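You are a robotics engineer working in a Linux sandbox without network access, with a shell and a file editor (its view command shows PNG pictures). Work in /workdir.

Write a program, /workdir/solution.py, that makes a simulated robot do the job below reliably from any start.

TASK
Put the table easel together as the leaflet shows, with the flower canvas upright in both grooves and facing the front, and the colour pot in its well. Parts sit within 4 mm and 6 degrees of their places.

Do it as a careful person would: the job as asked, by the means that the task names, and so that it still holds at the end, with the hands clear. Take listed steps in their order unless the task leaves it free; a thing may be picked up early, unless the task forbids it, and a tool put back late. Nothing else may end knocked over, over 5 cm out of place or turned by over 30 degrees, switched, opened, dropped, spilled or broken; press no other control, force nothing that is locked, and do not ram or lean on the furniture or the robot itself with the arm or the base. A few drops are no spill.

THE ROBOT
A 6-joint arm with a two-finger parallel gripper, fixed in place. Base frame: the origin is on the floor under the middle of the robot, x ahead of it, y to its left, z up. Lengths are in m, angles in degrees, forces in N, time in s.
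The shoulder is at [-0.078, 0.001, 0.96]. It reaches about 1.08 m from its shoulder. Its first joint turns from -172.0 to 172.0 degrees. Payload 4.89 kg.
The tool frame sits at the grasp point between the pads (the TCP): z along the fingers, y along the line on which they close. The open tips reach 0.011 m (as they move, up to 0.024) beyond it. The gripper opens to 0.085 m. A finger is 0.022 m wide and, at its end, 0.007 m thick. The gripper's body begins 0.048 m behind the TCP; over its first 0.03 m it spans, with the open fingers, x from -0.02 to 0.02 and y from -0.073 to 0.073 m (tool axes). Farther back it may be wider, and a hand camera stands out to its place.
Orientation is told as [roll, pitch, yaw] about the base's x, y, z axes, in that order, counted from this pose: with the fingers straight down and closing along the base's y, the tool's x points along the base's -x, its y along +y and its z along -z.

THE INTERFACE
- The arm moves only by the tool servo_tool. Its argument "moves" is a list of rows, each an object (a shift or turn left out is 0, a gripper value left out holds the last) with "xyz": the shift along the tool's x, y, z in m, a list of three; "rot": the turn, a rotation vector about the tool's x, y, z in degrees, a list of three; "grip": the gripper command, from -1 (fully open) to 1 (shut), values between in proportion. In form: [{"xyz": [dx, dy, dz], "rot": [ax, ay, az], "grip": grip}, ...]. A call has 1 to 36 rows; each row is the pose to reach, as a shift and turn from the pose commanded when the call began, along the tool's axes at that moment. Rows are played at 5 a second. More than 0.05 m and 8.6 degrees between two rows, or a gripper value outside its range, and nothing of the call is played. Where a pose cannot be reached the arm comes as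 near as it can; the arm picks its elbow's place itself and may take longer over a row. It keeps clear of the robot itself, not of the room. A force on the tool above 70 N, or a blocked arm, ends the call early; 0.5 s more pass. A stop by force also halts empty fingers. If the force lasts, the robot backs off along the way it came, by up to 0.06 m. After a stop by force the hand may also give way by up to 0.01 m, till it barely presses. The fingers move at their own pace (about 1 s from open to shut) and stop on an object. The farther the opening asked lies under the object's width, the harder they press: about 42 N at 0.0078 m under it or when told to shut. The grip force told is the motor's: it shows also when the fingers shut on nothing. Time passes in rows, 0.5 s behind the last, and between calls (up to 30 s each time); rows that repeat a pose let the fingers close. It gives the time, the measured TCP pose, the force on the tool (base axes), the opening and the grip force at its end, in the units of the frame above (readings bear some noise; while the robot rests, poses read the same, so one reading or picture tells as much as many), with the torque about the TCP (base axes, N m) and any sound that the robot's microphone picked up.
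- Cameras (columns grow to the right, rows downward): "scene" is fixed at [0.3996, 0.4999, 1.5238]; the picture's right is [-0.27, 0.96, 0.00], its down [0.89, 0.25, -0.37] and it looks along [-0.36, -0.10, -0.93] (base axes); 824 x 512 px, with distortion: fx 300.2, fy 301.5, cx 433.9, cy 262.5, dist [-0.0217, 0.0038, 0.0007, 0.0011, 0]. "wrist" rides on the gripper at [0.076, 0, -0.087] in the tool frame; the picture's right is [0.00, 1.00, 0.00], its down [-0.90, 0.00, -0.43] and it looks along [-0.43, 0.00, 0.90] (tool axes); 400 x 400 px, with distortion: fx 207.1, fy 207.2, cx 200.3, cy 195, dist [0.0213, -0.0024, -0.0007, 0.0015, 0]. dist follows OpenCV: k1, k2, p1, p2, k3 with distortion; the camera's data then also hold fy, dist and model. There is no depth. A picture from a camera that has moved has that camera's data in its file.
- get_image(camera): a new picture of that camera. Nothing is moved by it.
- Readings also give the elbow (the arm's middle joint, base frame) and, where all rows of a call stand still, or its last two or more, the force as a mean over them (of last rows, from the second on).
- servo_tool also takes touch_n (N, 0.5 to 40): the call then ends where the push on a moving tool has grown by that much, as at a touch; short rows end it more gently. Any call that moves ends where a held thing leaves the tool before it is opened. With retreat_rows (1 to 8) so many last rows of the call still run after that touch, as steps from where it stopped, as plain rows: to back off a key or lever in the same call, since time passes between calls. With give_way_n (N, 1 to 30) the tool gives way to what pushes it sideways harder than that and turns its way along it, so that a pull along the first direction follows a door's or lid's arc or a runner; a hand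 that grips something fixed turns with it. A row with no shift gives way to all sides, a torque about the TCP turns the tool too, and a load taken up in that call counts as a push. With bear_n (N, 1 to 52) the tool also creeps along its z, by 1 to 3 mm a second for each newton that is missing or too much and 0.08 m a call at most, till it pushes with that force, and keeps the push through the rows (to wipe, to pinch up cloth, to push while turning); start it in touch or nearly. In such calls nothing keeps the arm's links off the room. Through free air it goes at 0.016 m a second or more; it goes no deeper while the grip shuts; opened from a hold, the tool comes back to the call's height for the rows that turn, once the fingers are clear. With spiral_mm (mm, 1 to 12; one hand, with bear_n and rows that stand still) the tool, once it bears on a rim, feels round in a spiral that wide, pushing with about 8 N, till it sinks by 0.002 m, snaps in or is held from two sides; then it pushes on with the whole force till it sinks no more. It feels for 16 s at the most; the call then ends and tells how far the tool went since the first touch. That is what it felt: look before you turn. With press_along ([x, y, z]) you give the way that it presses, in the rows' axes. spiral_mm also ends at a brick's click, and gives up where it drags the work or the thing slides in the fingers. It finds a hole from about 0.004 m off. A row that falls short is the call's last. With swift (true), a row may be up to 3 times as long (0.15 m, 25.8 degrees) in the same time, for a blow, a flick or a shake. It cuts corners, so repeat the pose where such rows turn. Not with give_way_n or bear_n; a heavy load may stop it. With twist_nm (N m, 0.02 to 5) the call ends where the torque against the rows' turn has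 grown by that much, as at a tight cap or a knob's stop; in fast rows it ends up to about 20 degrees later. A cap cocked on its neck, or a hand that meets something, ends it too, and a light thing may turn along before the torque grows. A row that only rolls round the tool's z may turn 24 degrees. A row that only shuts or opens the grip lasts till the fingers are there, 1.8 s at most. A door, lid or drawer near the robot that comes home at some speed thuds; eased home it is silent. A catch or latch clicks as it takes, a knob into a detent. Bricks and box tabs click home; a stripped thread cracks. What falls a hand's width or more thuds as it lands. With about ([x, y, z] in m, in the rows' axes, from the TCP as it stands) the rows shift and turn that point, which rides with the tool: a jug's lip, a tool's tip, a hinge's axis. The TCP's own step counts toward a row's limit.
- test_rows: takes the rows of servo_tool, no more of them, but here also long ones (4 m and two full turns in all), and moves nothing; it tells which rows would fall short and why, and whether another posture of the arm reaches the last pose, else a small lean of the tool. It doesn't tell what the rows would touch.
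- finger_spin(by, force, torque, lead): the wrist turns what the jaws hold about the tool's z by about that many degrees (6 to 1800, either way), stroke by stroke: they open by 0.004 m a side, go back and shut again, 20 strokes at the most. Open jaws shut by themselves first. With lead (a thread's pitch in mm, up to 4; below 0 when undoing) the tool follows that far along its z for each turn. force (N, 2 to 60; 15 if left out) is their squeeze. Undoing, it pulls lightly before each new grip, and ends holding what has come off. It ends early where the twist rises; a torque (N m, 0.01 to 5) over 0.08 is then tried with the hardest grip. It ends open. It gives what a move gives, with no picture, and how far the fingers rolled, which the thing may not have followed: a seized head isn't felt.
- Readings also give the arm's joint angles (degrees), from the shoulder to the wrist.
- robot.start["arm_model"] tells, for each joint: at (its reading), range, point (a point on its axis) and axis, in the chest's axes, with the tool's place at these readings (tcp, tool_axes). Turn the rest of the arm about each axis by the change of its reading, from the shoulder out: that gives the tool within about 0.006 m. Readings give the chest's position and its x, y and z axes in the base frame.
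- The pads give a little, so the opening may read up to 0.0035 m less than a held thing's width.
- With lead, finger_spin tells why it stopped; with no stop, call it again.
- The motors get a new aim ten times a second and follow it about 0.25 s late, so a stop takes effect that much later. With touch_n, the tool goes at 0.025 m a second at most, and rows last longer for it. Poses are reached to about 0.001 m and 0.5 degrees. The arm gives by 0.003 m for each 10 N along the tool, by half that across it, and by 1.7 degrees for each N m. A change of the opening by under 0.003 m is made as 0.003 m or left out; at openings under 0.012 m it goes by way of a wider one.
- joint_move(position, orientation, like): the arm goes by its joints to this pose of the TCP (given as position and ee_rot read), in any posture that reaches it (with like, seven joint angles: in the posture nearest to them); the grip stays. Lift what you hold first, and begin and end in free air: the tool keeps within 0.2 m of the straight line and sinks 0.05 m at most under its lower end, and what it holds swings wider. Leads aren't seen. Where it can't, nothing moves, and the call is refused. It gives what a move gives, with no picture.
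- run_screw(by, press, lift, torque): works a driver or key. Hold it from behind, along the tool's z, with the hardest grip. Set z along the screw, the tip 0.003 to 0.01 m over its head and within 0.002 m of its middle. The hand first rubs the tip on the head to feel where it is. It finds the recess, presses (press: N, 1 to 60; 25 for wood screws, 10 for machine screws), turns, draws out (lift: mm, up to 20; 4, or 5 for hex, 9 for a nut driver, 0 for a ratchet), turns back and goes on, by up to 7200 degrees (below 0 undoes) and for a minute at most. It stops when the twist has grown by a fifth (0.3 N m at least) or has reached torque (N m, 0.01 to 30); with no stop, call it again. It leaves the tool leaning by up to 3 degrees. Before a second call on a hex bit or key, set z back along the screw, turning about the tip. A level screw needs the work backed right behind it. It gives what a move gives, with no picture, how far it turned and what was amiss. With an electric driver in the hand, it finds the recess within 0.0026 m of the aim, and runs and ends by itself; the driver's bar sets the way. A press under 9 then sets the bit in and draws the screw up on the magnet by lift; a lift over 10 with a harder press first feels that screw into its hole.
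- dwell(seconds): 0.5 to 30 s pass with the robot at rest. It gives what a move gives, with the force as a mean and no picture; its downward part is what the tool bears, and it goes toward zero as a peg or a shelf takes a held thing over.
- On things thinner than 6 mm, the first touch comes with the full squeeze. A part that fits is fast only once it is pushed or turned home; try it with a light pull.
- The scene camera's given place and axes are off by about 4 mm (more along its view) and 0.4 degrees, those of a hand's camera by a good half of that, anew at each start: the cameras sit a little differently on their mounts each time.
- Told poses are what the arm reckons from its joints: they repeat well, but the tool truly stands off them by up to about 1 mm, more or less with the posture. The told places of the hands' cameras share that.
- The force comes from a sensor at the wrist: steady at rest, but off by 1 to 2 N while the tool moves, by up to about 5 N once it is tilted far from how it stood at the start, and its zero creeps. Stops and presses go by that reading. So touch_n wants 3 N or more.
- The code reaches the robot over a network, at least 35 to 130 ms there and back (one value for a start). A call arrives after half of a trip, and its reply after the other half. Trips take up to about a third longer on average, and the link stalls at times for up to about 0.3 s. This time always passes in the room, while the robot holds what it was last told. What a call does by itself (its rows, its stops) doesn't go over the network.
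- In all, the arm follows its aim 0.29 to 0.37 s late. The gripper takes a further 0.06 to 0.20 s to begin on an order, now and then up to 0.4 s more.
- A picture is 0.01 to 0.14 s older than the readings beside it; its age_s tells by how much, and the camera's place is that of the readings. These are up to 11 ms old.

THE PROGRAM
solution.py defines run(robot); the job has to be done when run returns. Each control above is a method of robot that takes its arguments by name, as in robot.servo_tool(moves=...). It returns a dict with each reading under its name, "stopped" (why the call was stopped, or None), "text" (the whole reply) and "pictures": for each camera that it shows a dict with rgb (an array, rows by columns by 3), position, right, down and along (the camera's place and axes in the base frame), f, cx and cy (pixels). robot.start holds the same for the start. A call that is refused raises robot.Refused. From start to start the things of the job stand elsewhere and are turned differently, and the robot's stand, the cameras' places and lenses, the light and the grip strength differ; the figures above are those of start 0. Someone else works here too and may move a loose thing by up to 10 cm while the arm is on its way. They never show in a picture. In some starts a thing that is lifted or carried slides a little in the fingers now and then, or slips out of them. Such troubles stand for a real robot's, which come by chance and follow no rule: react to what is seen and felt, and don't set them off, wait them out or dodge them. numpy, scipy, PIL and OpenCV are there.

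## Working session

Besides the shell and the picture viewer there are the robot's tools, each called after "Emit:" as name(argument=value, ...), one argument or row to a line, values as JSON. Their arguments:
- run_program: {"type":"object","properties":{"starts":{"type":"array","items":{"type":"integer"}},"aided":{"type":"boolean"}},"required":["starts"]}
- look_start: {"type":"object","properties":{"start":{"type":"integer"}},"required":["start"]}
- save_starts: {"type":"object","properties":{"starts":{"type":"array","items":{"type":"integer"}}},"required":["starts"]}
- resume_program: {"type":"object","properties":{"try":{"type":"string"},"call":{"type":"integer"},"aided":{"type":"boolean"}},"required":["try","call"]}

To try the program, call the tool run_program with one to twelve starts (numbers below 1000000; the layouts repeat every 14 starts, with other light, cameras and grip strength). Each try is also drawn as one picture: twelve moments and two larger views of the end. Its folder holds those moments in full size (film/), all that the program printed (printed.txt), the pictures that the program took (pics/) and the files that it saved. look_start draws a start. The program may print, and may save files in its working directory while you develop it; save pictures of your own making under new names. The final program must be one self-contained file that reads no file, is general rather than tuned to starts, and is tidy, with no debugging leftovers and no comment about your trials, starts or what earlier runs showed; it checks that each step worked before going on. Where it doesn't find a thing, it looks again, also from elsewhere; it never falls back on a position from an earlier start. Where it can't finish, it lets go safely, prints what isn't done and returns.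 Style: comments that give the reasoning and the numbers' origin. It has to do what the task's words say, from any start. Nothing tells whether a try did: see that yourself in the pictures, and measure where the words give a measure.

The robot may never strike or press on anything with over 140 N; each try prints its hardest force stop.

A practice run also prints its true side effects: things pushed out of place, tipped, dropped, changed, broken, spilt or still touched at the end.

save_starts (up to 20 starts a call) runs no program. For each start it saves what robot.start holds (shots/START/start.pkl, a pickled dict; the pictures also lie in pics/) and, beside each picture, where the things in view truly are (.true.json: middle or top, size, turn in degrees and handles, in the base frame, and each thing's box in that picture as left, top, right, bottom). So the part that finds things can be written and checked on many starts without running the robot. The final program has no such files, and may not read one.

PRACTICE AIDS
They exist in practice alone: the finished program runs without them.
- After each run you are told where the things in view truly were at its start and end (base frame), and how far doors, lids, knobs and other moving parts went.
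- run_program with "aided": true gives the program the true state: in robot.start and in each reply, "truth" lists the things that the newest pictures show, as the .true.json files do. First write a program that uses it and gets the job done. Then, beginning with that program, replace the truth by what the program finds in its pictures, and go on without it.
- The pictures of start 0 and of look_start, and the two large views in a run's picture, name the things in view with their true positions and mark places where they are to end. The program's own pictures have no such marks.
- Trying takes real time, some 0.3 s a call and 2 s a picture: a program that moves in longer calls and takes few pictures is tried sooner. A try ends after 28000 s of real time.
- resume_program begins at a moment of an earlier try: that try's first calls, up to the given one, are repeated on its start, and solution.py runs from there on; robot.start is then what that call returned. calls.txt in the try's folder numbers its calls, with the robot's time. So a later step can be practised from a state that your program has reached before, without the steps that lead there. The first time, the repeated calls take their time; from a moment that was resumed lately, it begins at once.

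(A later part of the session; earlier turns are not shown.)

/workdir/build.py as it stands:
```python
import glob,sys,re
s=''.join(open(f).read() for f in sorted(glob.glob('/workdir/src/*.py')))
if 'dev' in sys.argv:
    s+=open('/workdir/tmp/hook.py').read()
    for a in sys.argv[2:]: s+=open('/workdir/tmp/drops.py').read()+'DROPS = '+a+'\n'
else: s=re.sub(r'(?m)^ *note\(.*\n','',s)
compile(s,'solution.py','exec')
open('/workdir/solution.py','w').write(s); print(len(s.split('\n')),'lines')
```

```bash
cd /workdir && sed -n 225,420p runs/033_start129/trace.txt | cut -c1-220
```

```text
   #103 picture 40
judge canvas [90.5 95.3] [ 93.7 100. ] at [685.5 702.1 793.6] tilt 0.1 yaw -90.0
judge clamp bar [96.2] [97.5] at [757.9 584.1 758.5] tilt 0.0 yaw 66.6
paint [np.float64(0.1966083730789613), 0.0]
direct 2.0201793078818127 15.035061714765519 14.949606001568341
   #104 servo t=231.0 n=1 grip p=[0.6839, 0.6765, 0.9555] r=[0.1, -15.1, 88.1] F=[-0.8, 1.6, -1.4] gap=0.0383  
   #105 servo t=236.7 n=25  p=[0.6854, 0.6851, 0.8865] r=[0.2, 15.1, -90.1] F=[-0.3, 1.0, -1.0] gap=0.0383  
   #106 picture 41
judge canvas [96.2] [100.] at [685.3 702.2 793.8] tilt 0.3 yaw -90.0
judge canvas [90.5 95.3 96.4] [ 93.8 100.  100. ] at [685.3 702.1 793.7] tilt 0.1 yaw -89.9
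   #107 servo t=238.0 n=2  p=[0.6854, 0.685, 0.8865] r=[0.2, 15.1, -90.1] F=[-0.3, 1.0, -1.0] gap=0.0383  
   #108 servo t=241.5 n=14 {'touch_n': 5} p=[0.6851, 0.6991, 0.8337] r=[0.2, 15.1, -90.1] F=[-0.5, 1.4, -0.6] gap=0.0383  
   #109 picture 42
judge canvas [91.1] [100.] at [685.1 702.1 793.8] tilt 0.3 yaw -90.0
   #110 servo t=243.1 n=1 grip p=[0.6851, 0.699, 0.8338] r=[0.2, 15.1, -90.1] F=[-0.6, 0.8, -0.4] gap=0.0119  
   #111 picture 43
truth at [685.2 702.2 794.1] tilt 0.2 yaw -90.1
judge canvas [87.8] [69.9] at [-7.6 -0.2 39.2] tilt 165.0 yaw 179.8
truth2 at [685.1 701.9 794. ] tilt 0.3 yaw -90.0
   #112 servo t=245.2 n=7 {'touch_n': 10} p=[0.6851, 0.6988, 0.8584] r=[0.2, 15.1, -90.1] F=[-0.6, 1.0, -2.1] gap=0.0119  
   #113 picture 44
truth at [685.1 701.8 818.6] tilt 0.3 yaw -90.0
hold  0.01 px still 0.99 [ 0.  -0.   1.1  0.   0.1  0. ]
   #114 servo t=252.3 n=30  p=[0.4484, 0.697, 0.909] r=[0.0, 15.1, -0.1] F=[-0.1, 1.1, -1.1] gap=0.0119  
   #115 picture 45
truth at [445.5 696.9 869.2] tilt 0.1 yaw 0.0
hold  0.07 px still 1.00 [-0.1 -0.1  3.2  0.1 -1.2  0. ]
   #116 servo t=254.3 n=6 {'touch_n': 3.5} p=[0.4484, 0.6965, 0.8988] r=[0.0, 15.1, -0.1] F=[0.1, 1.8, -0.8] gap=0.0119  
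   #117 servo t=258.1 n=31 {'touch_n': 3.5} p=[0.4483, 0.6971, 0.8904] r=[0.0, 15.0, -0.1] F=[0.6, 0.7, 0.2] gap=0.0119 stopped in row 16: the force on the tool changed by as much as was ask 
poke [-0.  0.  0.] height 6.612916201730434
   #118 servo t=259.1 n=2  p=[0.4481, 0.6967, 0.8978] r=[0.0, 15.1, -0.1] F=[0.3, 1.4, -0.6] gap=0.0119  
   #119 picture 46
truth at [445.2 696.5 858. ] tilt 0.1 yaw 0.0
hold  0.05 px still 1.01 [-0.1 -0.1  2.7  0.  -0.9  0.1]
   #120 servo t=263.0 n=31 {'touch_n': 3.5} p=[0.4481, 0.6978, 0.8903] r=[0.0, 15.0, -0.1] F=[0.3, 0.8, 0.6] gap=0.0119 stopped in row 16: the force on the tool changed by as much as was ask 
poke [-0.  1.  0.] height 6.512916201730445
   #121 servo t=264.1 n=2  p=[0.448, 0.6978, 0.8983] r=[0.0, 15.1, -0.1] F=[0.5, 1.2, -0.5] gap=0.0119  
   #122 picture 47
truth at [445.1 697.7 858.5] tilt 0.1 yaw 0.0
hold  0.05 px still 1.00 [-0.1 -0.1  3.2  0.1 -1.2  0. ]
   #123 servo t=268.0 n=32 {'touch_n': 3.5} p=[0.4482, 0.6952, 0.8903] r=[0.0, 15.0, -0.1] F=[0.1, 1.1, 0.9] gap=0.0119 stopped in row 17: the force on the tool changed by as much as was ask 
poke [ 0. -1. -0.] height 6.512916201730445
   #124 servo t=269.1 n=2  p=[0.448, 0.6953, 0.8984] r=[0.0, 15.1, -0.1] F=[-0.2, 1.4, -1.2] gap=0.0119  
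   #125 picture 48
truth at [445.1 695.2 858.6] tilt 0.1 yaw 0.0
hold  0.04 px still 1.01 [-0.1 -0.1  2.7  0.  -0.9  0.1]
   #126 servo t=273.6 n=34 {'touch_n': 3.5} p=[0.4479, 0.6985, 0.8902] r=[0.0, 15.0, -0.1] F=[-0.4, 1.1, 0.8] gap=0.0119 stopped in row 19: the force on the tool changed by as much as was ask 
poke [-0.  2.  0.] height 6.412916201730456
   #127 servo t=274.7 n=2  p=[0.4478, 0.6983, 0.8981] r=[0.0, 15.1, -0.1] F=[0.7, 1.3, -0.9] gap=0.0119  
   #128 picture 49
truth at [444.9 698.2 858.3] tilt 0.1 yaw 0.0
hold  0.06 px still 1.00 [-0.3 -0.1  2.8  0.1 -1.2  0.1]
   #129 servo t=277.7 n=34 {'touch_n': 3.5} p=[0.4477, 0.6948, 0.8962] r=[0.0, 15.0, -0.1] F=[0.3, 0.6, 0.5] gap=0.0119 stopped in row 12: the force on the tool changed by as much as was ask 
poke [ 0. -2. -0.] height 12.41291620173046
   #130 servo t=278.8 n=2  p=[0.4474, 0.6948, 0.9041] r=[0.0, 15.1, -0.1] F=[0.4, 0.6, 0.1] gap=0.0119  
   #131 picture 50
truth at [444.5 694.7 864.3] tilt 0.1 yaw 0.0
hold  0.06 px still 1.02 [0.1 0.  3.4 0.  0.  0. ]
   #132 servo t=284.0 n=36 {'touch_n': 3.5} p=[0.4474, 0.6961, 0.89] r=[0.0, 14.8, -0.1] F=[-0.2, 1.2, 0.6] gap=0.0119 stopped in row 23: the force on the tool changed by as much as was ask 
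poke [-0.  0.  0.] height 6.203470819189261
   #133 servo t=285.3 n=1 grip p=[0.4474, 0.6961, 0.89] r=[0.0, 14.8, -0.1] F=[-0.2, 1.3, 0.3] gap=0.0257  
   #134 servo t=288.2 n=11 {'touch_n': 15} p=[0.4617, 0.6964, 0.9432] r=[0.0, 14.8, -0.1] F=[0.4, 1.0, 0.1] gap=0.0257  
   #135 servo t=292.1 n=16  p=[0.3823, 0.6089, 0.9884] r=[0.1, -45.3, 54.9] F=[-0.5, 1.3, -2.1] gap=0.0257  
   #136 servo t=293.8 n=1 grip p=[0.3823, 0.6089, 0.9884] r=[0.1, -45.2, 54.9] F=[-0.6, 1.2, -1.6] gap=0.0848  
   #137 picture 51
   #138 servo t=298.3 n=18  p=[0.5058, 0.6076, 0.9886] r=[0.0, -44.9, 125.2] F=[-0.3, 0.7, -3.1] gap=0.0848  
   #139 picture 52
judge foot [70.6 67.9] [61.9 57.9] at [445.2 689.4 766.9] tilt 0.2 yaw 0.1
judge right post [79.2 92. ] [72.  99.9] at [517.1 697.2 840.2] tilt 0.1 yaw 0.1
judge left post [92.7 86. ] [97.8 46.2] at [373.1 696.9 840.3] tilt 0.1 yaw 0.1
judge ledge [92.9 90.5] [90.3 92.9] at [445.6 673.  795. ] tilt 0.5 yaw -0.2
judge canvas [85.1 88.6] [91.2 91.6] at [444.2 696.  843.2] tilt 0.4 yaw -0.1
misfit foot 0.00 [0. 0. 0.]
misfit right post 0.09 [-0.   0.3  0.2]
misfit left post 0.12 [0.  0.3 0.4]
misfit ledge 0.12 [0.4 0.2 0.1]
misfit canvas 0.35 [-0.9 -0.7 -0.8]
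===== mount clamp bar 0
   #140 servo t=304.9 n=26  p=[0.7228, 0.5841, 0.937] r=[0.2, -15.2, 0.1] F=[-0.1, 1.4, 0.4] gap=0.0848  
   #141 picture 53
   #142 servo t=308.8 n=15  p=[0.7511, 0.5492, 0.9376] r=[-0.1, -14.8, 80.0] F=[-1.4, 1.3, -1.4] gap=0.0848  
   #143 picture 54
judge clamp bar [98.5 87.8] [97.6 97.6] at [757.5 584.1 758.8] tilt 0.0 yaw 66.6
direct 1.2117865924607438 0.03152830522685217 0.15703872232588123
   #144 servo t=310.6 n=1 grip p=[0.7508, 0.5495, 0.9374] r=[0.0, -15.3, 79.9] F=[-1.3, 1.0, -0.4] gap=0.054  
   #145 servo t=312.3 n=5  p=[0.75, 0.5675, 0.8309] r=[-0.2, 0.0, 66.4] F=[0.2, 0.9, -0.2] gap=0.054  
   #146 picture 55
judge clamp bar [91.8] [96.4] at [757.4 583.9 759.4] tilt 0.2 yaw 66.7
judge clamp bar [98.5 88.4 92.5] [97.6 97.6 96.4] at [757.5 584.1 758.9] tilt 0.1 yaw 66.7
   #147 servo t=313.6 n=2  p=[0.7502, 0.5673, 0.8311] r=[-0.2, -0.1, 66.5] F=[0.4, 1.0, -0.1] gap=0.054  
   #148 servo t=317.1 n=14 {'touch_n': 5} p=[0.7497, 0.5673, 0.7761] r=[-0.2, -0.1, 66.5] F=[-0.2, 0.6, 0.1] gap=0.054  
   #149 picture 56
judge clamp bar [92.7] [95.7] at [757.3 583.8 759.2] tilt 0.0 yaw 66.7
   #150 servo t=318.9 n=1 grip p=[0.7497, 0.5673, 0.7764] r=[-0.1, -0.1, 66.5] F=[-0.3, 1.1, -0.3] gap=0.0281  
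   #151 picture 57
truth at [757.1 584.2 759.2] tilt 0.2 yaw 66.4
judge clamp bar [92.7] [95.1] at [-18.1  -0.1  17.3] tilt 179.9 yaw 179.8
truth2 at [757.1 583.9 759.2] tilt 0.1 yaw 66.7
   #152 servo t=321.0 n=7 {'touch_n': 10} p=[0.7503, 0.5674, 0.8012] r=[-0.2, -0.1, 66.5] F=[-0.1, 0.7, -1.3] gap=0.0281  
   #153 picture 58
truth at [757.8 583.9 784. ] tilt 0.2 yaw 66.6
hold  0.00 px still 1.13 [-0.1 -0.   0.  -0.1 -0.1  0. ]
   #154 servo t=326.7 n=23  p=[0.428, 0.6967, 0.9699] r=[0.2, 2.6, 0.1] F=[-0.8, 1.3, 0.1] gap=0.0281  
   #155 picture 59
truth at [445.3 696.7 951.8] tilt 2.6 yaw 0.3
hold  0.01 px still 0.86 [-0.1 -0.   0.1  0.1 -0.2 -0. ]
   #156 servo t=328.7 n=6 {'touch_n': 3.5} p=[0.4279, 0.6966, 0.9604] r=[0.2, 2.5, 0.2] F=[0.2, 1.4, -0.3] gap=0.0281  
   #157 servo t=336.6 n=36 {'touch_n': 3.5} p=[0.4266, 0.6959, 0.9232] r=[0.1, -0.1, -0.2] F=[-0.3, 1.4, -0.7] gap=0.0281  
   #158 servo t=340.8 n=24 {'touch_n': 3.5} p=[0.4267, 0.6957, 0.9103] r=[0.1, -0.1, -0.2] F=[0.2, 1.2, 0.6] gap=0.0281 stopped in row 18: the force on the tool changed by as much as was ask 
poke [0. 0. 0.] height 0.11818417894726707
   #159 servo t=342.1 n=1 grip p=[0.4266, 0.6957, 0.9103] r=[0.1, -0.1, -0.2] F=[-0.3, 0.9, 0.1] gap=0.0421  
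   #160 servo t=345.0 n=11 {'touch_n': 15} p=[0.4264, 0.6957, 0.9654] r=[0.1, -0.1, -0.2] F=[-0.9, 0.7, -0.5] gap=0.0421  
   #161 servo t=348.7 n=15  p=[0.3831, 0.6082, 0.9887] r=[0.2, -44.9, 55.1] F=[-0.7, 2.2, -1.8] gap=0.0421  
   #162 servo t=350.2 n=1 grip p=[0.3832, 0.6082, 0.9887] r=[0.2, -44.9, 55.1] F=[-0.8, 2.3, -2.0] gap=0.0853  
   #163 picture 60
   #164 servo t=354.7 n=18  p=[0.5063, 0.6079, 0.9883] r=[0.0, -45.1, 125.2] F=[-0.9, 1.6, -1.3] gap=0.0853  
   #165 picture 61
judge foot [70.4 71.6] [60.6 56.6] at [445.2 689.4 766.9] tilt 0.2 yaw 0.1
judge right post [78.8 88.8] [70.  99.6] at [517.2 696.9 840.2] tilt 0.1 yaw 0.1
judge left post [92.4 80.5] [95.7 52.5] at [373.2 697.  840. ] tilt 0.3 yaw 0.1
judge ledge [93.4 89.6] [98.7 99. ] at [445.7 673.  794.8] tilt 0.6 yaw -0.2
judge canvas [91.2 93.9] [90.8 90.8] at [444.3 696.2 844. ] tilt 0.0 yaw -0.1
judge clamp bar [93.4 95.5] [100.   97.6] at [445.  696.1 893.1] tilt 0.0 yaw -0.1
misfit foot 0.00 [0. 0. 0.]
misfit right post 0.07 [0.1 0.1 0.2]
misfit left post 0.14 [0.1 0.5 0.1]
misfit ledge 0.16 [ 0.6  0.3 -0.1]
misfit canvas 0.23 [-0.8 -0.4  0. ]
misfit clamp bar 0.11 [-0.  -0.4  0.1]
===== mount right knob 1
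   #166 servo t=360.4 n=21  p=[0.1337, 0.7611, 0.8726] r=[-0.1, -15.0, 44.6] F=[-1.3, 1.0, -0.4] gap=0.0853  
   #167 picture 62
   #168 servo t=364.3 n=15  p=[0.1324, 0.7602, 0.8724] r=[-0.1, -14.8, 124.5] F=[-0.3, 0.9, -0.3] gap=0.0853  
   #169 picture 63
judge right knob [89.9 92.6] [99.5 98.8] at [133.4 759.3 761.8] tilt 0.0 yaw -0.1
judge left knob [94.3] [95.] at [254.4 652.1 761.9] tilt 0.0 yaw -0.1
direct 0.8643742779730755 0.028445843818303344 0.15706804176102918
   #170 servo t=366.6 n=1 grip p=[0.1324, 0.7603, 0.8724] r=[-0.1, -14.9, 124.5] F=[-0.4, 0.9, -0.5] gap=0.0505  
   #171 servo t=368.1 n=4  p=[0.1336, 0.7599, 0.8309] r=[0.0, -0.1, 120.0] F=[-0.3, 1.1, -0.1] gap=0.0505  
   #172 picture 64
judge right knob [89.8] [98.7] at [133.4 759.7 761.9] tilt 0.1 yaw -0.1
judge right knob [89.9 92.6 85.6] [99.5 98.9 98.6] at [133.4 759.4 761.8] tilt 0.0 yaw -0.1
   #173 servo t=369.4 n=2  p=[0.1337, 0.7598, 0.8309] r=[0.0, -0.2, 120.0] F=[0.1, 1.1, -0.1] gap=0.0505  
   #174 servo t=372.9 n=14 {'touch_n': 5} p=[0.1336, 0.7597, 0.7756] r=[0.0, -0.2, 120.0] F=[-0.3, 0.8, 0.5] gap=0.0505  
   #175 picture 65
judge right knob [90.] [99.8] at [133.3 759.5 762. ] tilt 0.3 yaw -0.1
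   #176 servo t=374.4 n=1 grip p=[0.1335, 0.7597, 0.7758] r=[0.0, -0.2, 120.0] F=[-0.1, 0.7, 0.5] gap=0.024  
   #177 picture 66
truth at [133.6 759.6 761.9] tilt 0.2 yaw 120.0
judge right knob [90.7] [99.4] at [ 0.  -0.1 13.7] tilt 180.0 yaw 180.0
truth2 at [133.6 759.8 762.1] tilt 0.2 yaw 120.0
   #178 servo t=376.6 n=7 {'touch_n': 10} p=[0.1331, 0.7594, 0.8006] r=[0.0, -0.2, 120.0] F=[-0.5, 0.7, -0.2] gap=0.024  
   #179 picture 67
truth at [133.2 759.5 786.9] tilt 0.2 yaw 120.0
hold  0.01 px still 0.98 [ 0.   0.   0.2  0.1 -0.1 -0. ]
   #180 servo t=381.8 n=21  p=[0.5173, 0.6955, 0.9713] r=[0.1, -0.2, 45.3] F=[-1.3, 0.5, 0.0] gap=0.024  
   #181 picture 68
truth at [517.4 695.4 957.6] tilt 0.3 yaw 45.3
hold  0.00 px still 0.94 [ 0.1  0.  -0.1  0.1  0.3 -0.1]
   #182 servo t=383.8 n=6 {'touch_n': 3.5} p=[0.5169, 0.6965, 0.9616] r=[0.1, -0.2, 45.3] F=[-0.2, 1.5, 0.1] gap=0.024  
   #183 servo t=389.4 n=36 {'touch_n': 3.5} p=[0.517, 0.6968, 0.946] r=[0.1, -0.3, 44.8] F=[-0.3, 0.8, 0.7] gap=0.024 stopped in row 26: the force on the tool changed by as much as was ask 
poke [0. 0. 0.] height 8.090015191798084
   #184 servo t=392.3 n=22 {'touch_n': 7} p=[0.5171, 0.6967, 0.9442] r=[0.1, -0.3, 44.8] F=[-0.9, 0.7, 1.0] gap=0.024 stopped in row 11: the force on the tool changed by as much as was ask 
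poke [0. 0. 0.] height 6.290015191798171
   #185 servo t=393.6 n=1 grip p=[0.5171, 0.696, 0.944] r=[0.1, -0.3, 44.8] F=[-1.1, 0.7, 0.2] gap=0.0381  
   #186 servo t=396.5 n=11 {'touch_n': 15} p=[0.5165, 0.6956, 0.9989] r=[0.1, -0.3, 44.8] F=[-0.4, 0.9, -0.7] gap=0.0381  
   #187 servo t=398.1 n=1 grip p=[0.5165, 0.6956, 0.9989] r=[0.1, -0.3, 44.8] F=[-0.1, 0.8, -0.5] gap=0.0  
   #188 servo t=399.2 n=2  p=[0.5167, 0.6956, 0.9841] r=[0.1, -0.3, 44.8] F=[-0.3, 0.8, -0.1] gap=0.0  
   #189 servo t=402.2 n=18 {'touch_n': 3.5} p=[0.5173, 0.6963, 0.9696] r=[0.1, -0.3, 44.8] F=[-0.5, 0.5, 0.8] gap=0.0 stopped in row 13: the force on the tool changed by as much as was ask 
pressed 7.342716216643286 stopped in row 13: the force on the tool changed by as much as was asked; the commanded pose now lies on the row's line, as far along as the tool got
   #190 servo t=407.3 n=22 {'touch_n': 40} p=[0.5174, 0.6965, 0.9715] r=[0.0, 0.2, 44.8] F=[0.3, 1.4, -0.9] gap=0.0  
   #191 servo t=409.6 n=10 {'touch_n': 3.5} p=[0.5174, 0.6968, 0.963] r=[0.0, 0.3, 44.8] F=[0.2, 1.0, 0.8] gap=0.0 stopped in row 9: the force on the tool changed by as much as was aske 
pressed 0.7427162166432355 stopped in row 9: the force on the tool changed by as much as was asked; the commanded pose now lies on the row's line, as far along as the tool got
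   #192 servo t=411.3 n=5  p=[0.5168, 0.6963, 0.9974] r=[0.0, 0.3, 44.8] F=[0.1, 1.1, -0.4] gap=0.0  
   #193 servo t=413.9 n=9  p=[0.3826, 0.6088, 0.9882] r=[0.2, -45.0, 54.8] F=[-1.1, 1.8, -2.1] gap=0.0  
   #194 servo t=415.9 n=1 grip p=[0.3826, 0.6089, 0.9883] r=[0.2, -44.9, 54.8] F=[-0.9, 1.6, -2.0] gap=0.0853  
   #195 picture 69
   #196 servo t=420.4 n=18  p=[0.5065, 0.608, 0.9882] r=[0.2, -44.9, 124.8] F=[-0.8, 1.3, -2.7] gap=0.0853  
   #197 picture 70
judge foot [68.4 71.4] [63.6 59.7] at [445.1 689.4 766.9] tilt 0.2 yaw 0.2
judge right post [75.1 84.8] [58.5 89.9] at [517.  697.3 840. ] tilt 0.2 yaw 0.2
judge left post [90.8 87.7] [95.9 51.7] at [373.1 697.  839.9] tilt 0.3 yaw 0.2
judge ledge [93.2 90.1] [98.2 99.4] at [445.6 673.3 794.6] tilt 0.5 yaw -0.2
judge canvas [90.7 93.9] [89.9 90.8] at [444.2 696.4 843.9] tilt 0.1 yaw -0.1
judge clamp bar [94.1 93.8] [100. 100.] at [445.  696.5 892.9] tilt 0.1 yaw 0.1
judge right knob [81.4 91.5] [99.6 99.6] at [516.7 696.7 924.1] tilt 0.7 yaw 44.8
misfit foot 0.00 [-0.  0.  0.]
misfit right post 0.10 [-0.   0.4 -0. ]
misfit left post 0.14 [0.  0.6 0. ]
misfit ledge 0.18 [ 0.4  0.5 -0.3]
misfit canvas 0.21 [-0.8 -0.2  0. ]
misfit clamp bar 0.03 [-0.  0. -0.]
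misfit right knob 0.15 [-0.3  0.1 -0.1]
===== mount left knob -1
   #198 servo t=425.8 n=20  p=[0.2546, 0.6534, 0.873] r=[0.0, -15.3, 33.3] F=[-1.3, 0.5, -0.5] gap=0.0853  
   #199 picture 71
```

```bash
cd /workdir && cat src/j_hand.py
```

```text
# ----------------------------------------------------------------------------
# Taking, fitting and letting go
# ----------------------------------------------------------------------------

HOVER = 9 * MM   # above the first contact; from there on the part is lowered by feel
FINE = 0.8 * MM  # the arm stops 0.3 s late; with rows this short that adds 3 N to a touch
COARSE = 4 * MM
TOUCH = 3.5      # N; a knob that is pushed on a rim with 8 N tips in the fingers
# A knob's fit takes 14 N or more. Arm and fingers give 0.5 mm a newton: these overtravels press with 30 and 38 N.
OVERTRAVELS = (15 * MM, 19 * MM)
# Sideways offsets to try when a part lands on a rim. The holes catch what is within 1.1 mm of their middle.
POKES = sorted((np.array([i + j % 2 / 2, j * 0.87, 0]) * 1.6 * MM for i in range(-3, 3) for j in range(-2, 3)),
               key=np.linalg.norm)[:19]
SLIDE_REACH = 20  # px; how far a held part's edges are followed

Outline = collections.namedtuple("Outline", "offsets weight edges")


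class Handler:
    def __init__(self, arm, room, lookout):
        self.arm, self.room, self.lookout = arm, room, lookout
        self.held = None     # the part in the fingers
        self.taken = None    # the hold that it was taken with
        self.outline = None  # how it looked between the fingers when it was last measured there
        self.slid = False    # whether it has slid since it was taken

    @property
    def in_hand(self):
        return self.room.load[1]

    def carried(self):
        """The held part's pose in the room."""
        return self.arm.tool @ self.in_hand

    def gripping(self):
        return self.held is not None and self.arm.gap > self.taken.grasp.width - 5 * MM

    def last_look(self, part):
        """Makes sure that nobody has moved the part since it was measured, and returns the shot."""
        finder, shot = self.lookout.finder, self.arm.shoot()
        if not part.seated and finder.showing(part, part.pose, [shot]):
            if finder.judge(part, part.pose, [shot], spread(1, 1)).score < 0.75 * CONVINCING:
                raise Trouble(f"the {part.name} is no longer where it was")
        return shot

    def grasp(self, part, hold, shots=()):
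        """Takes hold of the part. With the shots that it was measured in, it is measured anew on the way in."""
        arm, room, tool = self.arm, self.room, hold.tool
        arm.grip(hold.opening)
        room.travel(tool @ shift(z=-STANDOFF))
        if shots:
            pose = self.lookout.finder.confirm(part, part.pose, shots + [self.last_look(part)]).pose
            mended = pose @ inverse(part.pose) @ tool
            if apart(mended, tool) > 6 * MM or np.abs(mended - tool)[:3, :3].max() > 0.15:  # more than was planned for
                raise Trouble(f"the {part.name} does not lie as it seemed to")
            tool, part.pose = mended, pose
            arm.glide(tool @ shift(z=-STANDOFF), COARSE)
        part.upset = True  # till it has been set down again
        if arm.creep(tool @ shift(z=hold.grasp.graze), 5) and apart(arm.tool, tool) > 2 * MM:
            raise Trouble(f"the fingers met something on their way to the {part.name}")
        self.last_look(part)
        arm.grip(0)
        # In a sound grip the opening reads within 0.5 mm of the width, or 2 mm less with a pad on the ledge's well.
        # A skewed hand spans the part's edges.
        sound = -2.6 * MM < arm.gap - hold.grasp.width < (7 if hold.grasp.skew else 2.5) * MM
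        if not (arm.gap > hold.grasp.width / 2 if hold.grasp.rough else sound):
            arm.grip(hold.opening)
            raise Trouble(f"the fingers did not get the {part.name}")
        # Closing centres the part between the pads, but does not make up for where the hand fell short.
        room.load = (part.shape, frame(apply(inverse(arm.tool), tool[:3, 3]) * [1, 0, 1]) @ inverse(hold.grasp.tool))
        self.held, self.taken, self.slid, part.pose = part, hold._replace(tool=arm.tool), False, None

    def shoot_load(self):
        """A shot of the held part, placed in the tool frame."""
        shot = self.arm.shoot()
        note("truth", err(self.held.shape, shot.tool @ self.in_hand))
        shot.camera, shot.tool, shot.gap = self.arm.mount, np.eye(4), self.taken.grasp.width
        return shot

    def pads(self):
        """The middle of the pads' grip in the tool frame, its z turned about the closing line to point down."""
        down = -self.arm.tool[2, :3]
        return shift(z=fingertip(self.taken.grasp.width) - 8 * MM) @ turn(Y, np.degrees(np.arctan2(down[0], down[2])))

    def measure_load(self, shot, guess, doubt):
        """Fits the held part, and notes where each of its edges lies in the picture and how clear it is."""
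        part = self.held
        sighting = self.lookout.finder.judge(part, guess, [shot], doubt, self.pads(), in_front=True)
        if sighting.score < 0.6 * CONVINCING:
            raise Trouble(f"the {part.name} does not sit in the fingers as it should")
        self.room.load = (part.shape, sighting.pose)
        note("truth2", err(part.shape, self.carried()))
        offsets, clearness = Edges(shot, part.shape, sighting.pose, [], 2).nearest()
        edges = Edges(shot, part.shape, sighting.pose, [], SLIDE_REACH)
        edges.weight *= clearness
        self.outline = Outline(offsets[:, None], edges.weight / edges.support(offsets[:, None]), edges)

    def pick_up(self, part, hold, shots):
        """Grasps the part, measures it between the fingers while it still stands, and lifts it."""
        self.grasp(part, hold, shots)
        # One view tells distance only to 2 mm, so the picture may mend the planned grasp by little.
        aside = 0.3 + abs(self.arm.gap - hold.grasp.width) / MM / 2
        doubt = spread((0.5, aside, 0.5), (0.3 + abs(hold.grasp.skew), 0.5, 0.5))
        self.measure_load(self.shoot_load(), self.in_hand, doubt)
        self.lift()
        self.check_hold()

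    def lift(self):
        """Straight up, till the load is out of whatever it stood in."""
        arm, room = self.arm, self.room
        rise = 25 * MM
        while rise < 0.18 and room.reachable(shift(z=rise + 10 * MM) @ arm.aim):
            if room.gap(apply(shift(z=rise) @ self.carried(), self.held.shape.skin)) > 10 * MM:
                break
            rise += 10 * MM
        if arm.creep(shift(z=rise) @ arm.aim, 10):
            raise Trouble(f"the {self.held.name} did not come up")

    def check_hold(self):
        """Finds out whether the part has slid in the fingers, and if so, how it sits now."""
        part, outline = self.held, self.outline
        if not self.gripping():
            raise Trouble(f"the {part.name} slipped out of the fingers")
        shot = self.shoot_load()
        edges = Edges(shot, part.shape, self.in_hand, [], SLIDE_REACH)
        edges.weight = outline.weight
        # Flat pads leave the part free only to slide between them and to swing about the closing line.
        # It slides mostly along the vertical, which is another way in the hand if the hand has tilted meanwhile.
        # A post that hangs plumb has no cause to swing, and the camera would hardly see that it had.
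        pads, tilted = self.pads(), np.linalg.norm(self.arm.tool[2, :3] - self.taken.tool[2, :3])
        swing = 0.7 if part.shape is POST and angle(self.carried()[:3, 2], Z) < 10 else 5
        doubt = spread((1 + 4 * tilted, 0.3, 6), (0.7 + abs(self.taken.grasp.skew) / 2, swing, 0.7))

        def likeness_after(steps):
            shifts = outline.offsets + outline.edges.jacobian(pads) @ steps.T
            return edges.support(shifts) - 0.01 * ((steps / doubt) ** 2).sum(1)

        slide = best_trial(likeness_after, doubt)
        still, slid = likeness_after(np.array([np.zeros(6), slide]))
        note("hold", "SLID" * int(slid > still + 0.1 or still < 0.45), "%.2f px" % (slid - still), "still %.2f" % still, slide * ([1000] * 3 + [57.3] * 3))
        # A new background alone makes a difference of up to 0.06, a slide of 2 mm mostly one of 0.2 or more.
        if slid > still + 0.1 or still < 0.45:
            guess = pads @ twist(slide) @ inverse(pads) @ self.in_hand
            self.measure_load(shot, guess, doubt * (0.4 if slid > 0.6 else 1))
            self.slid = True

    def release(self, opening):
        """Opens the fingers and draws them back."""
        self.held.pose = self.carried()
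        self.arm.grip(max(opening, self.arm.gap + 6 * MM))
        self.held, self.room.load = None, None
        self.back_off()

    def back_off(self):
        self.arm.creep(self.arm.aim @ shift(z=-STANDOFF), 15, 5 * MM)

    def set_down(self, put):
        """Stands the held part on the board, away from its seat."""
        arm, part, spot = self.arm, self.held, put.tool @ inverse(put.grasp.tool)
        self.room.travel(shift(z=25 * MM) @ spot @ inverse(self.in_hand))
        self.check_hold()
        tool = spot @ inverse(self.in_hand)
        rows = between(arm.aim, shift(z=5 * MM) @ tool, COARSE, 1)
        if not arm.play(rows + between(rows[-1], shift(z=-15 * MM) @ tool, FINE, 1), touch_n=TOUCH):
            raise Trouble(f"the {part.name} did not come down on the board")
        self.release(put.opening)
        part.upset = part.rank(part.pose) > 0  # in any other rest it may roll or topple

    def target(self, part):
        """The part's seat, going by the parts that it rests on as they were measured."""
        room, place = self.room, self.room.place(part)
        if part.shape is POT:
            return frame(apply(room.part(LEDGE).pose, WELL), place[:3, :3])
        if part.shape in (CANVAS, BAR):
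            # The canvas has to line up with the ledge's groove, and the bar's groove with the canvas's top.
            under, top = (room.part(LEDGE), 17 * MM) if part.shape is CANVAS else (room.part(CANVAS), 87 * MM)
            offset = inverse(place) @ under.pose @ shift(z=top)
            return place @ shift(y=offset[1, 3]) @ turn(Z, heading(offset))
        return place

    def way_in(self, part):
        """The part's poses, close together, from the hover to a little below its seat."""
        seat, top = self.target(part), self.room.post_top

        def above(height):
            return shift(z=height) @ seat

        # The posts rock in their sockets: their tops are met where they are, and then drawn upright.
        if part.shape in (LEDGE, BAR):
            # Held askew, the part catches the tops one after the other, however far apart they are.
            askew = turn(Z, np.degrees(np.arctan2(*(top(1) - top(-1))[1::-1]))) @ turn(Y, 2.5)
            drop, mouth = 2 * PITCH * np.sin(np.radians(2.5)), part.shape.rims[0, 2]

            def over(side, depth):
                return frame(top(side) - depth * Z) @ askew @ shift(-side * PITCH, 0, -mouth)

            legs = [(over(1, -HOVER), FINE), (over(1, 4 * MM), FINE), (over(-1, 4 * MM - drop), FINE),
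                    (over(-1, 3 * MM), FINE), (above(part.entry - 22 * MM), 2 * MM), (above(10 * MM), COARSE)]
        elif part.shape is KNOB:
            legs = [(frame(top(part.side) + height * Z, seat[:3, :3]), FINE) for height in (HOVER, -5 * MM)]
            legs.append((above(5 * MM), FINE))
        else:
            legs = [(above(part.entry + HOVER), FINE), (above(max(part.entry - 4 * MM, 6 * MM)), FINE),
                    (above(5 * MM), 2 * MM)]
        legs.append((above(-8 * MM), FINE))
        return [legs[0][0]] + [pose for (a, _), (b, step) in zip(legs, legs[1:]) for pose in line(a, b, step)]

    def spin(self, part, put):
        """Which of the part's look-alike turns the planned hold has it in."""
        return turn(Z, heading(inverse(self.room.place(part)) @ put.tool @ inverse(put.grasp.tool)))

    def carry(self, part, put):
        """Takes the held part to the hover above its seat."""
        hover = self.way_in(part)[0] @ self.spin(part, put)
        self.room.travel(shift(z=10 * MM) @ hover @ inverse(self.in_hand))
        self.check_hold()
        self.arm.creep(hover @ inverse(self.in_hand), TOUCH, 2 * MM)

    def insert(self, part, put):
        """Lowers the held part into its seat by feel. Where it lands on a rim, it tries a little to the side."""
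        arm = self.arm
        way = [pose @ self.spin(part, put) for pose in self.way_in(part)]

        def descend(poke, touch):
            """Returns how far above its seat the part came to rest."""
            level = self.carried()[2, 3]
            rows = [frame(poke) @ pose @ inverse(self.in_hand) for pose in way if pose[2, 3] < level + FINE / 2]
            if rows:
                arm.play(between(arm.aim, rows[0], FINE, 1) + rows[1:], touch_n=touch)
            if not self.gripping():
                raise Trouble(f"the {part.name} slipped out of the fingers")
            note("poke", poke * 1000, "height", (self.carried()[2, 3] - self.target(part)[2, 3]) * 1000)
            return self.carried()[2, 3] - self.target(part)[2, 3]

        # How far below the rim a part must get to count as in. A knob goes on freely for only 4 mm and then sticks.
        depth = {KNOB: 2.2 * MM, POST: 18 * MM}.get(part.shape, part.entry - 3 * MM)
        across = self.room.foot.pose[:3, 1]
        pokes = [y * MM * across for y in (0, 1, -1, 2, -2, 3, -3)] if part.shape is CANVAS else list(POKES)
        rim, landings = part.entry, []
        if self.slid and part.shape is KNOB:
            # The picture tells the slide to 2 mm only, so the post's top is gauged by a touch beside the hole.
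            rim = descend(4 * MM * arm.tool[:3, 1], TOUCH)
            arm.glide(shift(z=5 * MM) @ arm.aim)
        while pokes:
            poke = pokes.pop(0)
            height = descend(poke, TOUCH)
            if height < -6 * MM:
                raise Trouble(f"the {part.name} met nothing at its seat")
            if height < rim - depth:
                if part.shape is KNOB:
                    descend(poke, 7)
                self.release(put.opening)
                part.seated = True
                return
            if height - 1 * MM > rim:
                # The part hangs lower in the fingers than it seemed, so an earlier landing may have been the seat.
                rim = height - 1 * MM
                pokes = [earlier for level, earlier in landings if level < rim - depth][:1] + pokes
            landings.append((height, poke))
            # Far enough up to leave the groove or the well, in case the part was in it after all.
            arm.glide(shift(z=(5 * MM if part.shape in (LEDGE, BAR) else max(rim - height, 0) + 8 * MM)) @ arm.aim)
            self.check_hold()
        raise Trouble(f"the {part.name} would not go into its seat")

    def press_home(self, home):
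        """Presses a knob down from its top, as it would slide in the fingers before it is home."""
        arm = self.arm
        arm.grip(0)
        self.room.travel(shift(z=22 * MM) @ home)
        for overtravel in OVERTRAVELS + (None,):
            touched = arm.creep(shift(z=-5 * MM) @ home, TOUCH, 1.5 * MM)
            height = arm.tool[2, 3] - home[2, 3]
            note("pressed", height * 1000, touched)
            if not touched or height < 2 * MM or overtravel is None:
                break
            # The arm sags outward under the load. Coming back along the same line takes the knob back with it.
            bottom = shift(z=-overtravel) @ home
            arm.play(between(arm.aim, bottom, 2 * MM, 1) + [bottom] * 3
                     + between(bottom, shift(z=height + 2 * MM) @ home, COARSE, 1), touch_n=40)
        arm.glide(shift(z=35 * MM) @ home, 10 * MM)

    def square_up(self, hold):
        """Shuts the flat pads on a cocked knob, which sets it upright on its post."""
        self.arm.grip(hold.opening)
        self.room.travel(hold.tool @ shift(z=-STANDOFF))
        if not self.arm.creep(hold.tool, 5):
            self.arm.grip(0)
            self.arm.grip(hold.opening)
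        self.back_off()

    def straighten(self, part, hold):
        """Grips a part that sits off its place on the easel, and eases it there."""
        move = self.room.correction(part, part.pose)
        self.grasp(part, hold)
        self.arm.creep(move @ hold.tool, 6, FINE)
        self.release(hold.opening)

    def bring_down(self, refuge):
        """Takes a part that may sit anyhow in the fingers over the refuge, and lowers it till it rests on something."""
        arm, room = self.arm, self.room
        with contextlib.suppress(Trouble):
            self.lift()
            room.travel(shift(z=(55 if self.held.shape is POST else 30) * MM) @ refuge, touch_n=6)
        if self.laden():
            height = room.body(arm.aim)[:, 2].min() - room.board[2, 3]
            arm.creep(shift(z=-height - 20 * MM) @ arm.aim, TOUCH, 1.2 * MM)

    def laden(self):
        """Whether the part is still in the fingers in any way; one that has slid may hang by some other edge."""
        if self.held is not None:
            self.arm.grip(0)
        return self.held is not None and self.arm.gap > 3 * MM

    def let_go(self):
        """Empties the hand and draws it clear."""
        if self.laden():
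            self.release(self.taken.opening)
        else:
            self.held, self.room.load = None, None
            if self.room.clearance(self.arm.aim) < TRAVEL_MARGIN:
                self.back_off()
```

```bash
cd /workdir && awk '/===== mount canvas/,/===== mount clamp/' runs/033_start130/trace.txt | grep -v "servo\|picture" | cut -c1-160
```

```text
===== mount canvas 0
judge canvas [83.5 87.2] [ 95.7 100. ] at [785.1 602.8 794. ] tilt 0.2 yaw -90.1
judge clamp bar [92.9] [97.6] at [798.4 446.8 759.1] tilt 0.1 yaw 146.6
paint [np.float64(0.178060413354531), 0.0]
direct 2.5395533405971005 14.990585703649595 14.883219848966425
judge canvas [95.4] [100.] at [785.2 602.1 794.5] tilt 0.3 yaw -90.0
judge canvas [81.9 85.9 95.4] [ 96.1 100.  100. ] at [785.1 602.3 794. ] tilt 0.1 yaw -90.1
judge canvas [88.2] [100.] at [785.1 601.9 794.5] tilt 0.2 yaw -90.1
truth at [785.1 602.3 794.5] tilt 0.2 yaw -90.1
judge canvas [91.] [93.3] at [ 9.4  0.1 43.2] tilt 165.0 yaw -179.9
truth2 at [785.1 602.  794.4] tilt 0.2 yaw -90.2
truth at [785.4 602.  819.4] tilt 0.3 yaw -90.2
hold  0.01 px still 0.89 [-0.1  0.1 -0.2 -0.2 -0.2 -0. ]
truth at [544.7 596.9 869.3] tilt 0.3 yaw -0.3
hold  0.06 px still 1.01 [ 0.1  0.2  1.9 -0.7 -0.5 -0. ]
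poke [0. 0. 0.] height 3.717002988677387
truth at [544.9 596.7 858.2] tilt 0.3 yaw -0.3
hold  0.06 px still 1.01 [-0.2 -0.   1.5 -0.5  0.4  0.1]
poke [0. 1. 0.] height 3.652632672612177
truth at [545.4 597.2 858. ] tilt 0.4 yaw -0.3
hold  0.06 px still 1.01 [-0.  -0.   1.4 -0.4  0.2  0.1]
poke [-0. -1. -0.] height 3.717002988677387
truth at [545.3 595.4 858.2] tilt 0.5 yaw 0.2
hold  0.05 px still 1.02 [-0.1 -0.   1.8 -0.  -0.  -0.1]
poke [0. 2. 0.] height 3.9760663831091003
truth at [545.4 599.1 858.1] tilt 0.5 yaw 0.2
hold  0.05 px still 1.02 [ 0.1 -0.1  1.8 -0.4 -0.5  0.1]
poke [-0. -2. -0.] height 9.845529751044024
truth at [544.4 594.8 862.1] tilt 0.3 yaw 0.2
hold  0.05 px still 1.00 [-0.2 -0.   1.  -0.1  0.4 -0.1]
poke [0. 0. 0.] height 3.6806466593358733
judge foot [61.8 64. ] [52.7 52.7] at [544.8 588.9 767.3] tilt 0.3 yaw -0.1
judge right post [84.2 86.4] [38.3 97.3] at [616.8 596.8 840.7] tilt 0.4 yaw -0.1
judge left post [83.9 82.9] [91.8 36.9] at [473.  596.8 840.1] tilt 0.3 yaw -0.1
judge ledge [83.9 78.8] [92.  96.3] at [544.9 573.8 794.6] tilt 0.8 yaw 0.3
judge canvas [89.1 81.5] [90.8 91.9] at [545.5 597.  844.5] tilt 0.1 yaw 0.3
judge foot [60.1 64.4] [54.5 53.3] at [544.6 589.  766.8] tilt 0.2 yaw 0.2
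judge foot [51.5 45. ] [41.7 37.8] at [524.7 588.3 767.6] tilt 0.1 yaw -0.2
judge foot [44.1 47.6] [37.8 32.6] at [545.  633.7 767.3] tilt 0.0 yaw -0.5
judge foot [43.1] [0.] at [691.6 701.7 763.4] tilt 3.2 yaw 19.6
judge foot [57.  63.9] [54.3 53.1] at [544.6 588.5 767.7] tilt 0.2 yaw 0.2
judge right post [84.  86.3] [38.1 97.3] at [616.7 596.8 840.7] tilt 0.4 yaw 0.2
judge left post [82.9 82.6] [91.6 37.5] at [472.9 596.5 840.4] tilt 0.6 yaw 0.2
judge ledge [83.9 78.4] [92.2 96.5] at [544.9 573.8 794.6] tilt 0.8 yaw 0.4
judge canvas [89.1 82.5] [90.8 91.9] at [545.5 596.9 844.6] tilt 0.1 yaw 0.3
misfit foot 0.00 [-0. -0.  0.]
misfit right post 0.21 [0.1 0.8 0.2]
misfit left post 0.19 [ 0.3  0.7 -0.1]
misfit ledge 0.41 [ 0.1  1.5 -0.6]
misfit canvas 0.32 [0.9 0.9 0.2]
===== mount clamp bar 0
```

```bash
cd /workdir && cp solution.py tmp/cur.py && python3 build.py && cmp solution.py tmp/solution_v5.py && python3 tmp/lint.py; awk 'length>120' solution.py; wc -l solution.py; grep -n "note(\|open(\|truth\|pickle" solution.py | head; sed -n 1,60p solution.py
```

```text
2057 lines
unused def __post_init__
['open']
2056 solution.py
"""Puts the table easel together in the leaflet's order: posts, ledge, canvas, clamp bar, knobs, colour pot.

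Every part has a solid model. Colour tells roughly where a part is; fitting the model's edges to
pictures from the hand camera tells its pose to about half a millimetre. The same models keep the
hand clear of things. Each part is measured just before it is taken, watched while it is carried,
lowered into its seat by feel, and measured again on the easel before the next one is fetched.
A part that has been moved or has fallen is searched for and taken anew.

Lengths are in m unless a place says mm, angles in degrees, forces in N.
"""
import collections
import contextlib
import dataclasses
import functools
import itertools

import cv2
import numpy as np
from scipy import ndimage
from scipy.spatial.transform import Rotation

MM = 0.001
X, Y, Z = np.eye(3)


class Trouble(Exception):
    """A step did not work out; the caller may look again and retry."""


# ----------------------------------------------------------------------------
# Rigid frames, as 4 x 4 matrices
# ----------------------------------------------------------------------------

def frame(origin=(0, 0, 0), axes=np.eye(3)):
    pose = np.eye(4)
    pose[:3, :3], pose[:3, 3] = axes, origin
    return pose


def shift(x=0.0, y=0.0, z=0.0):
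    return frame((x, y, z))


def turn(axis, degrees):
    return frame(axes=Rotation.from_rotvec(np.radians(degrees) * np.asarray(axis, float)).as_matrix())


def twist(six):
    """A shift (m) and a rotation vector (rad) as a frame."""
    return frame(six[:3], Rotation.from_rotvec(six[3:]).as_matrix())


def untwist(pose):
    return np.r_[pose[:3, 3], Rotation.from_matrix(pose[:3, :3]).as_rotvec()]


def inverse(pose):
    return frame(-pose[:3, :3].T @ pose[:3, 3], pose[:3, :3].T)
```

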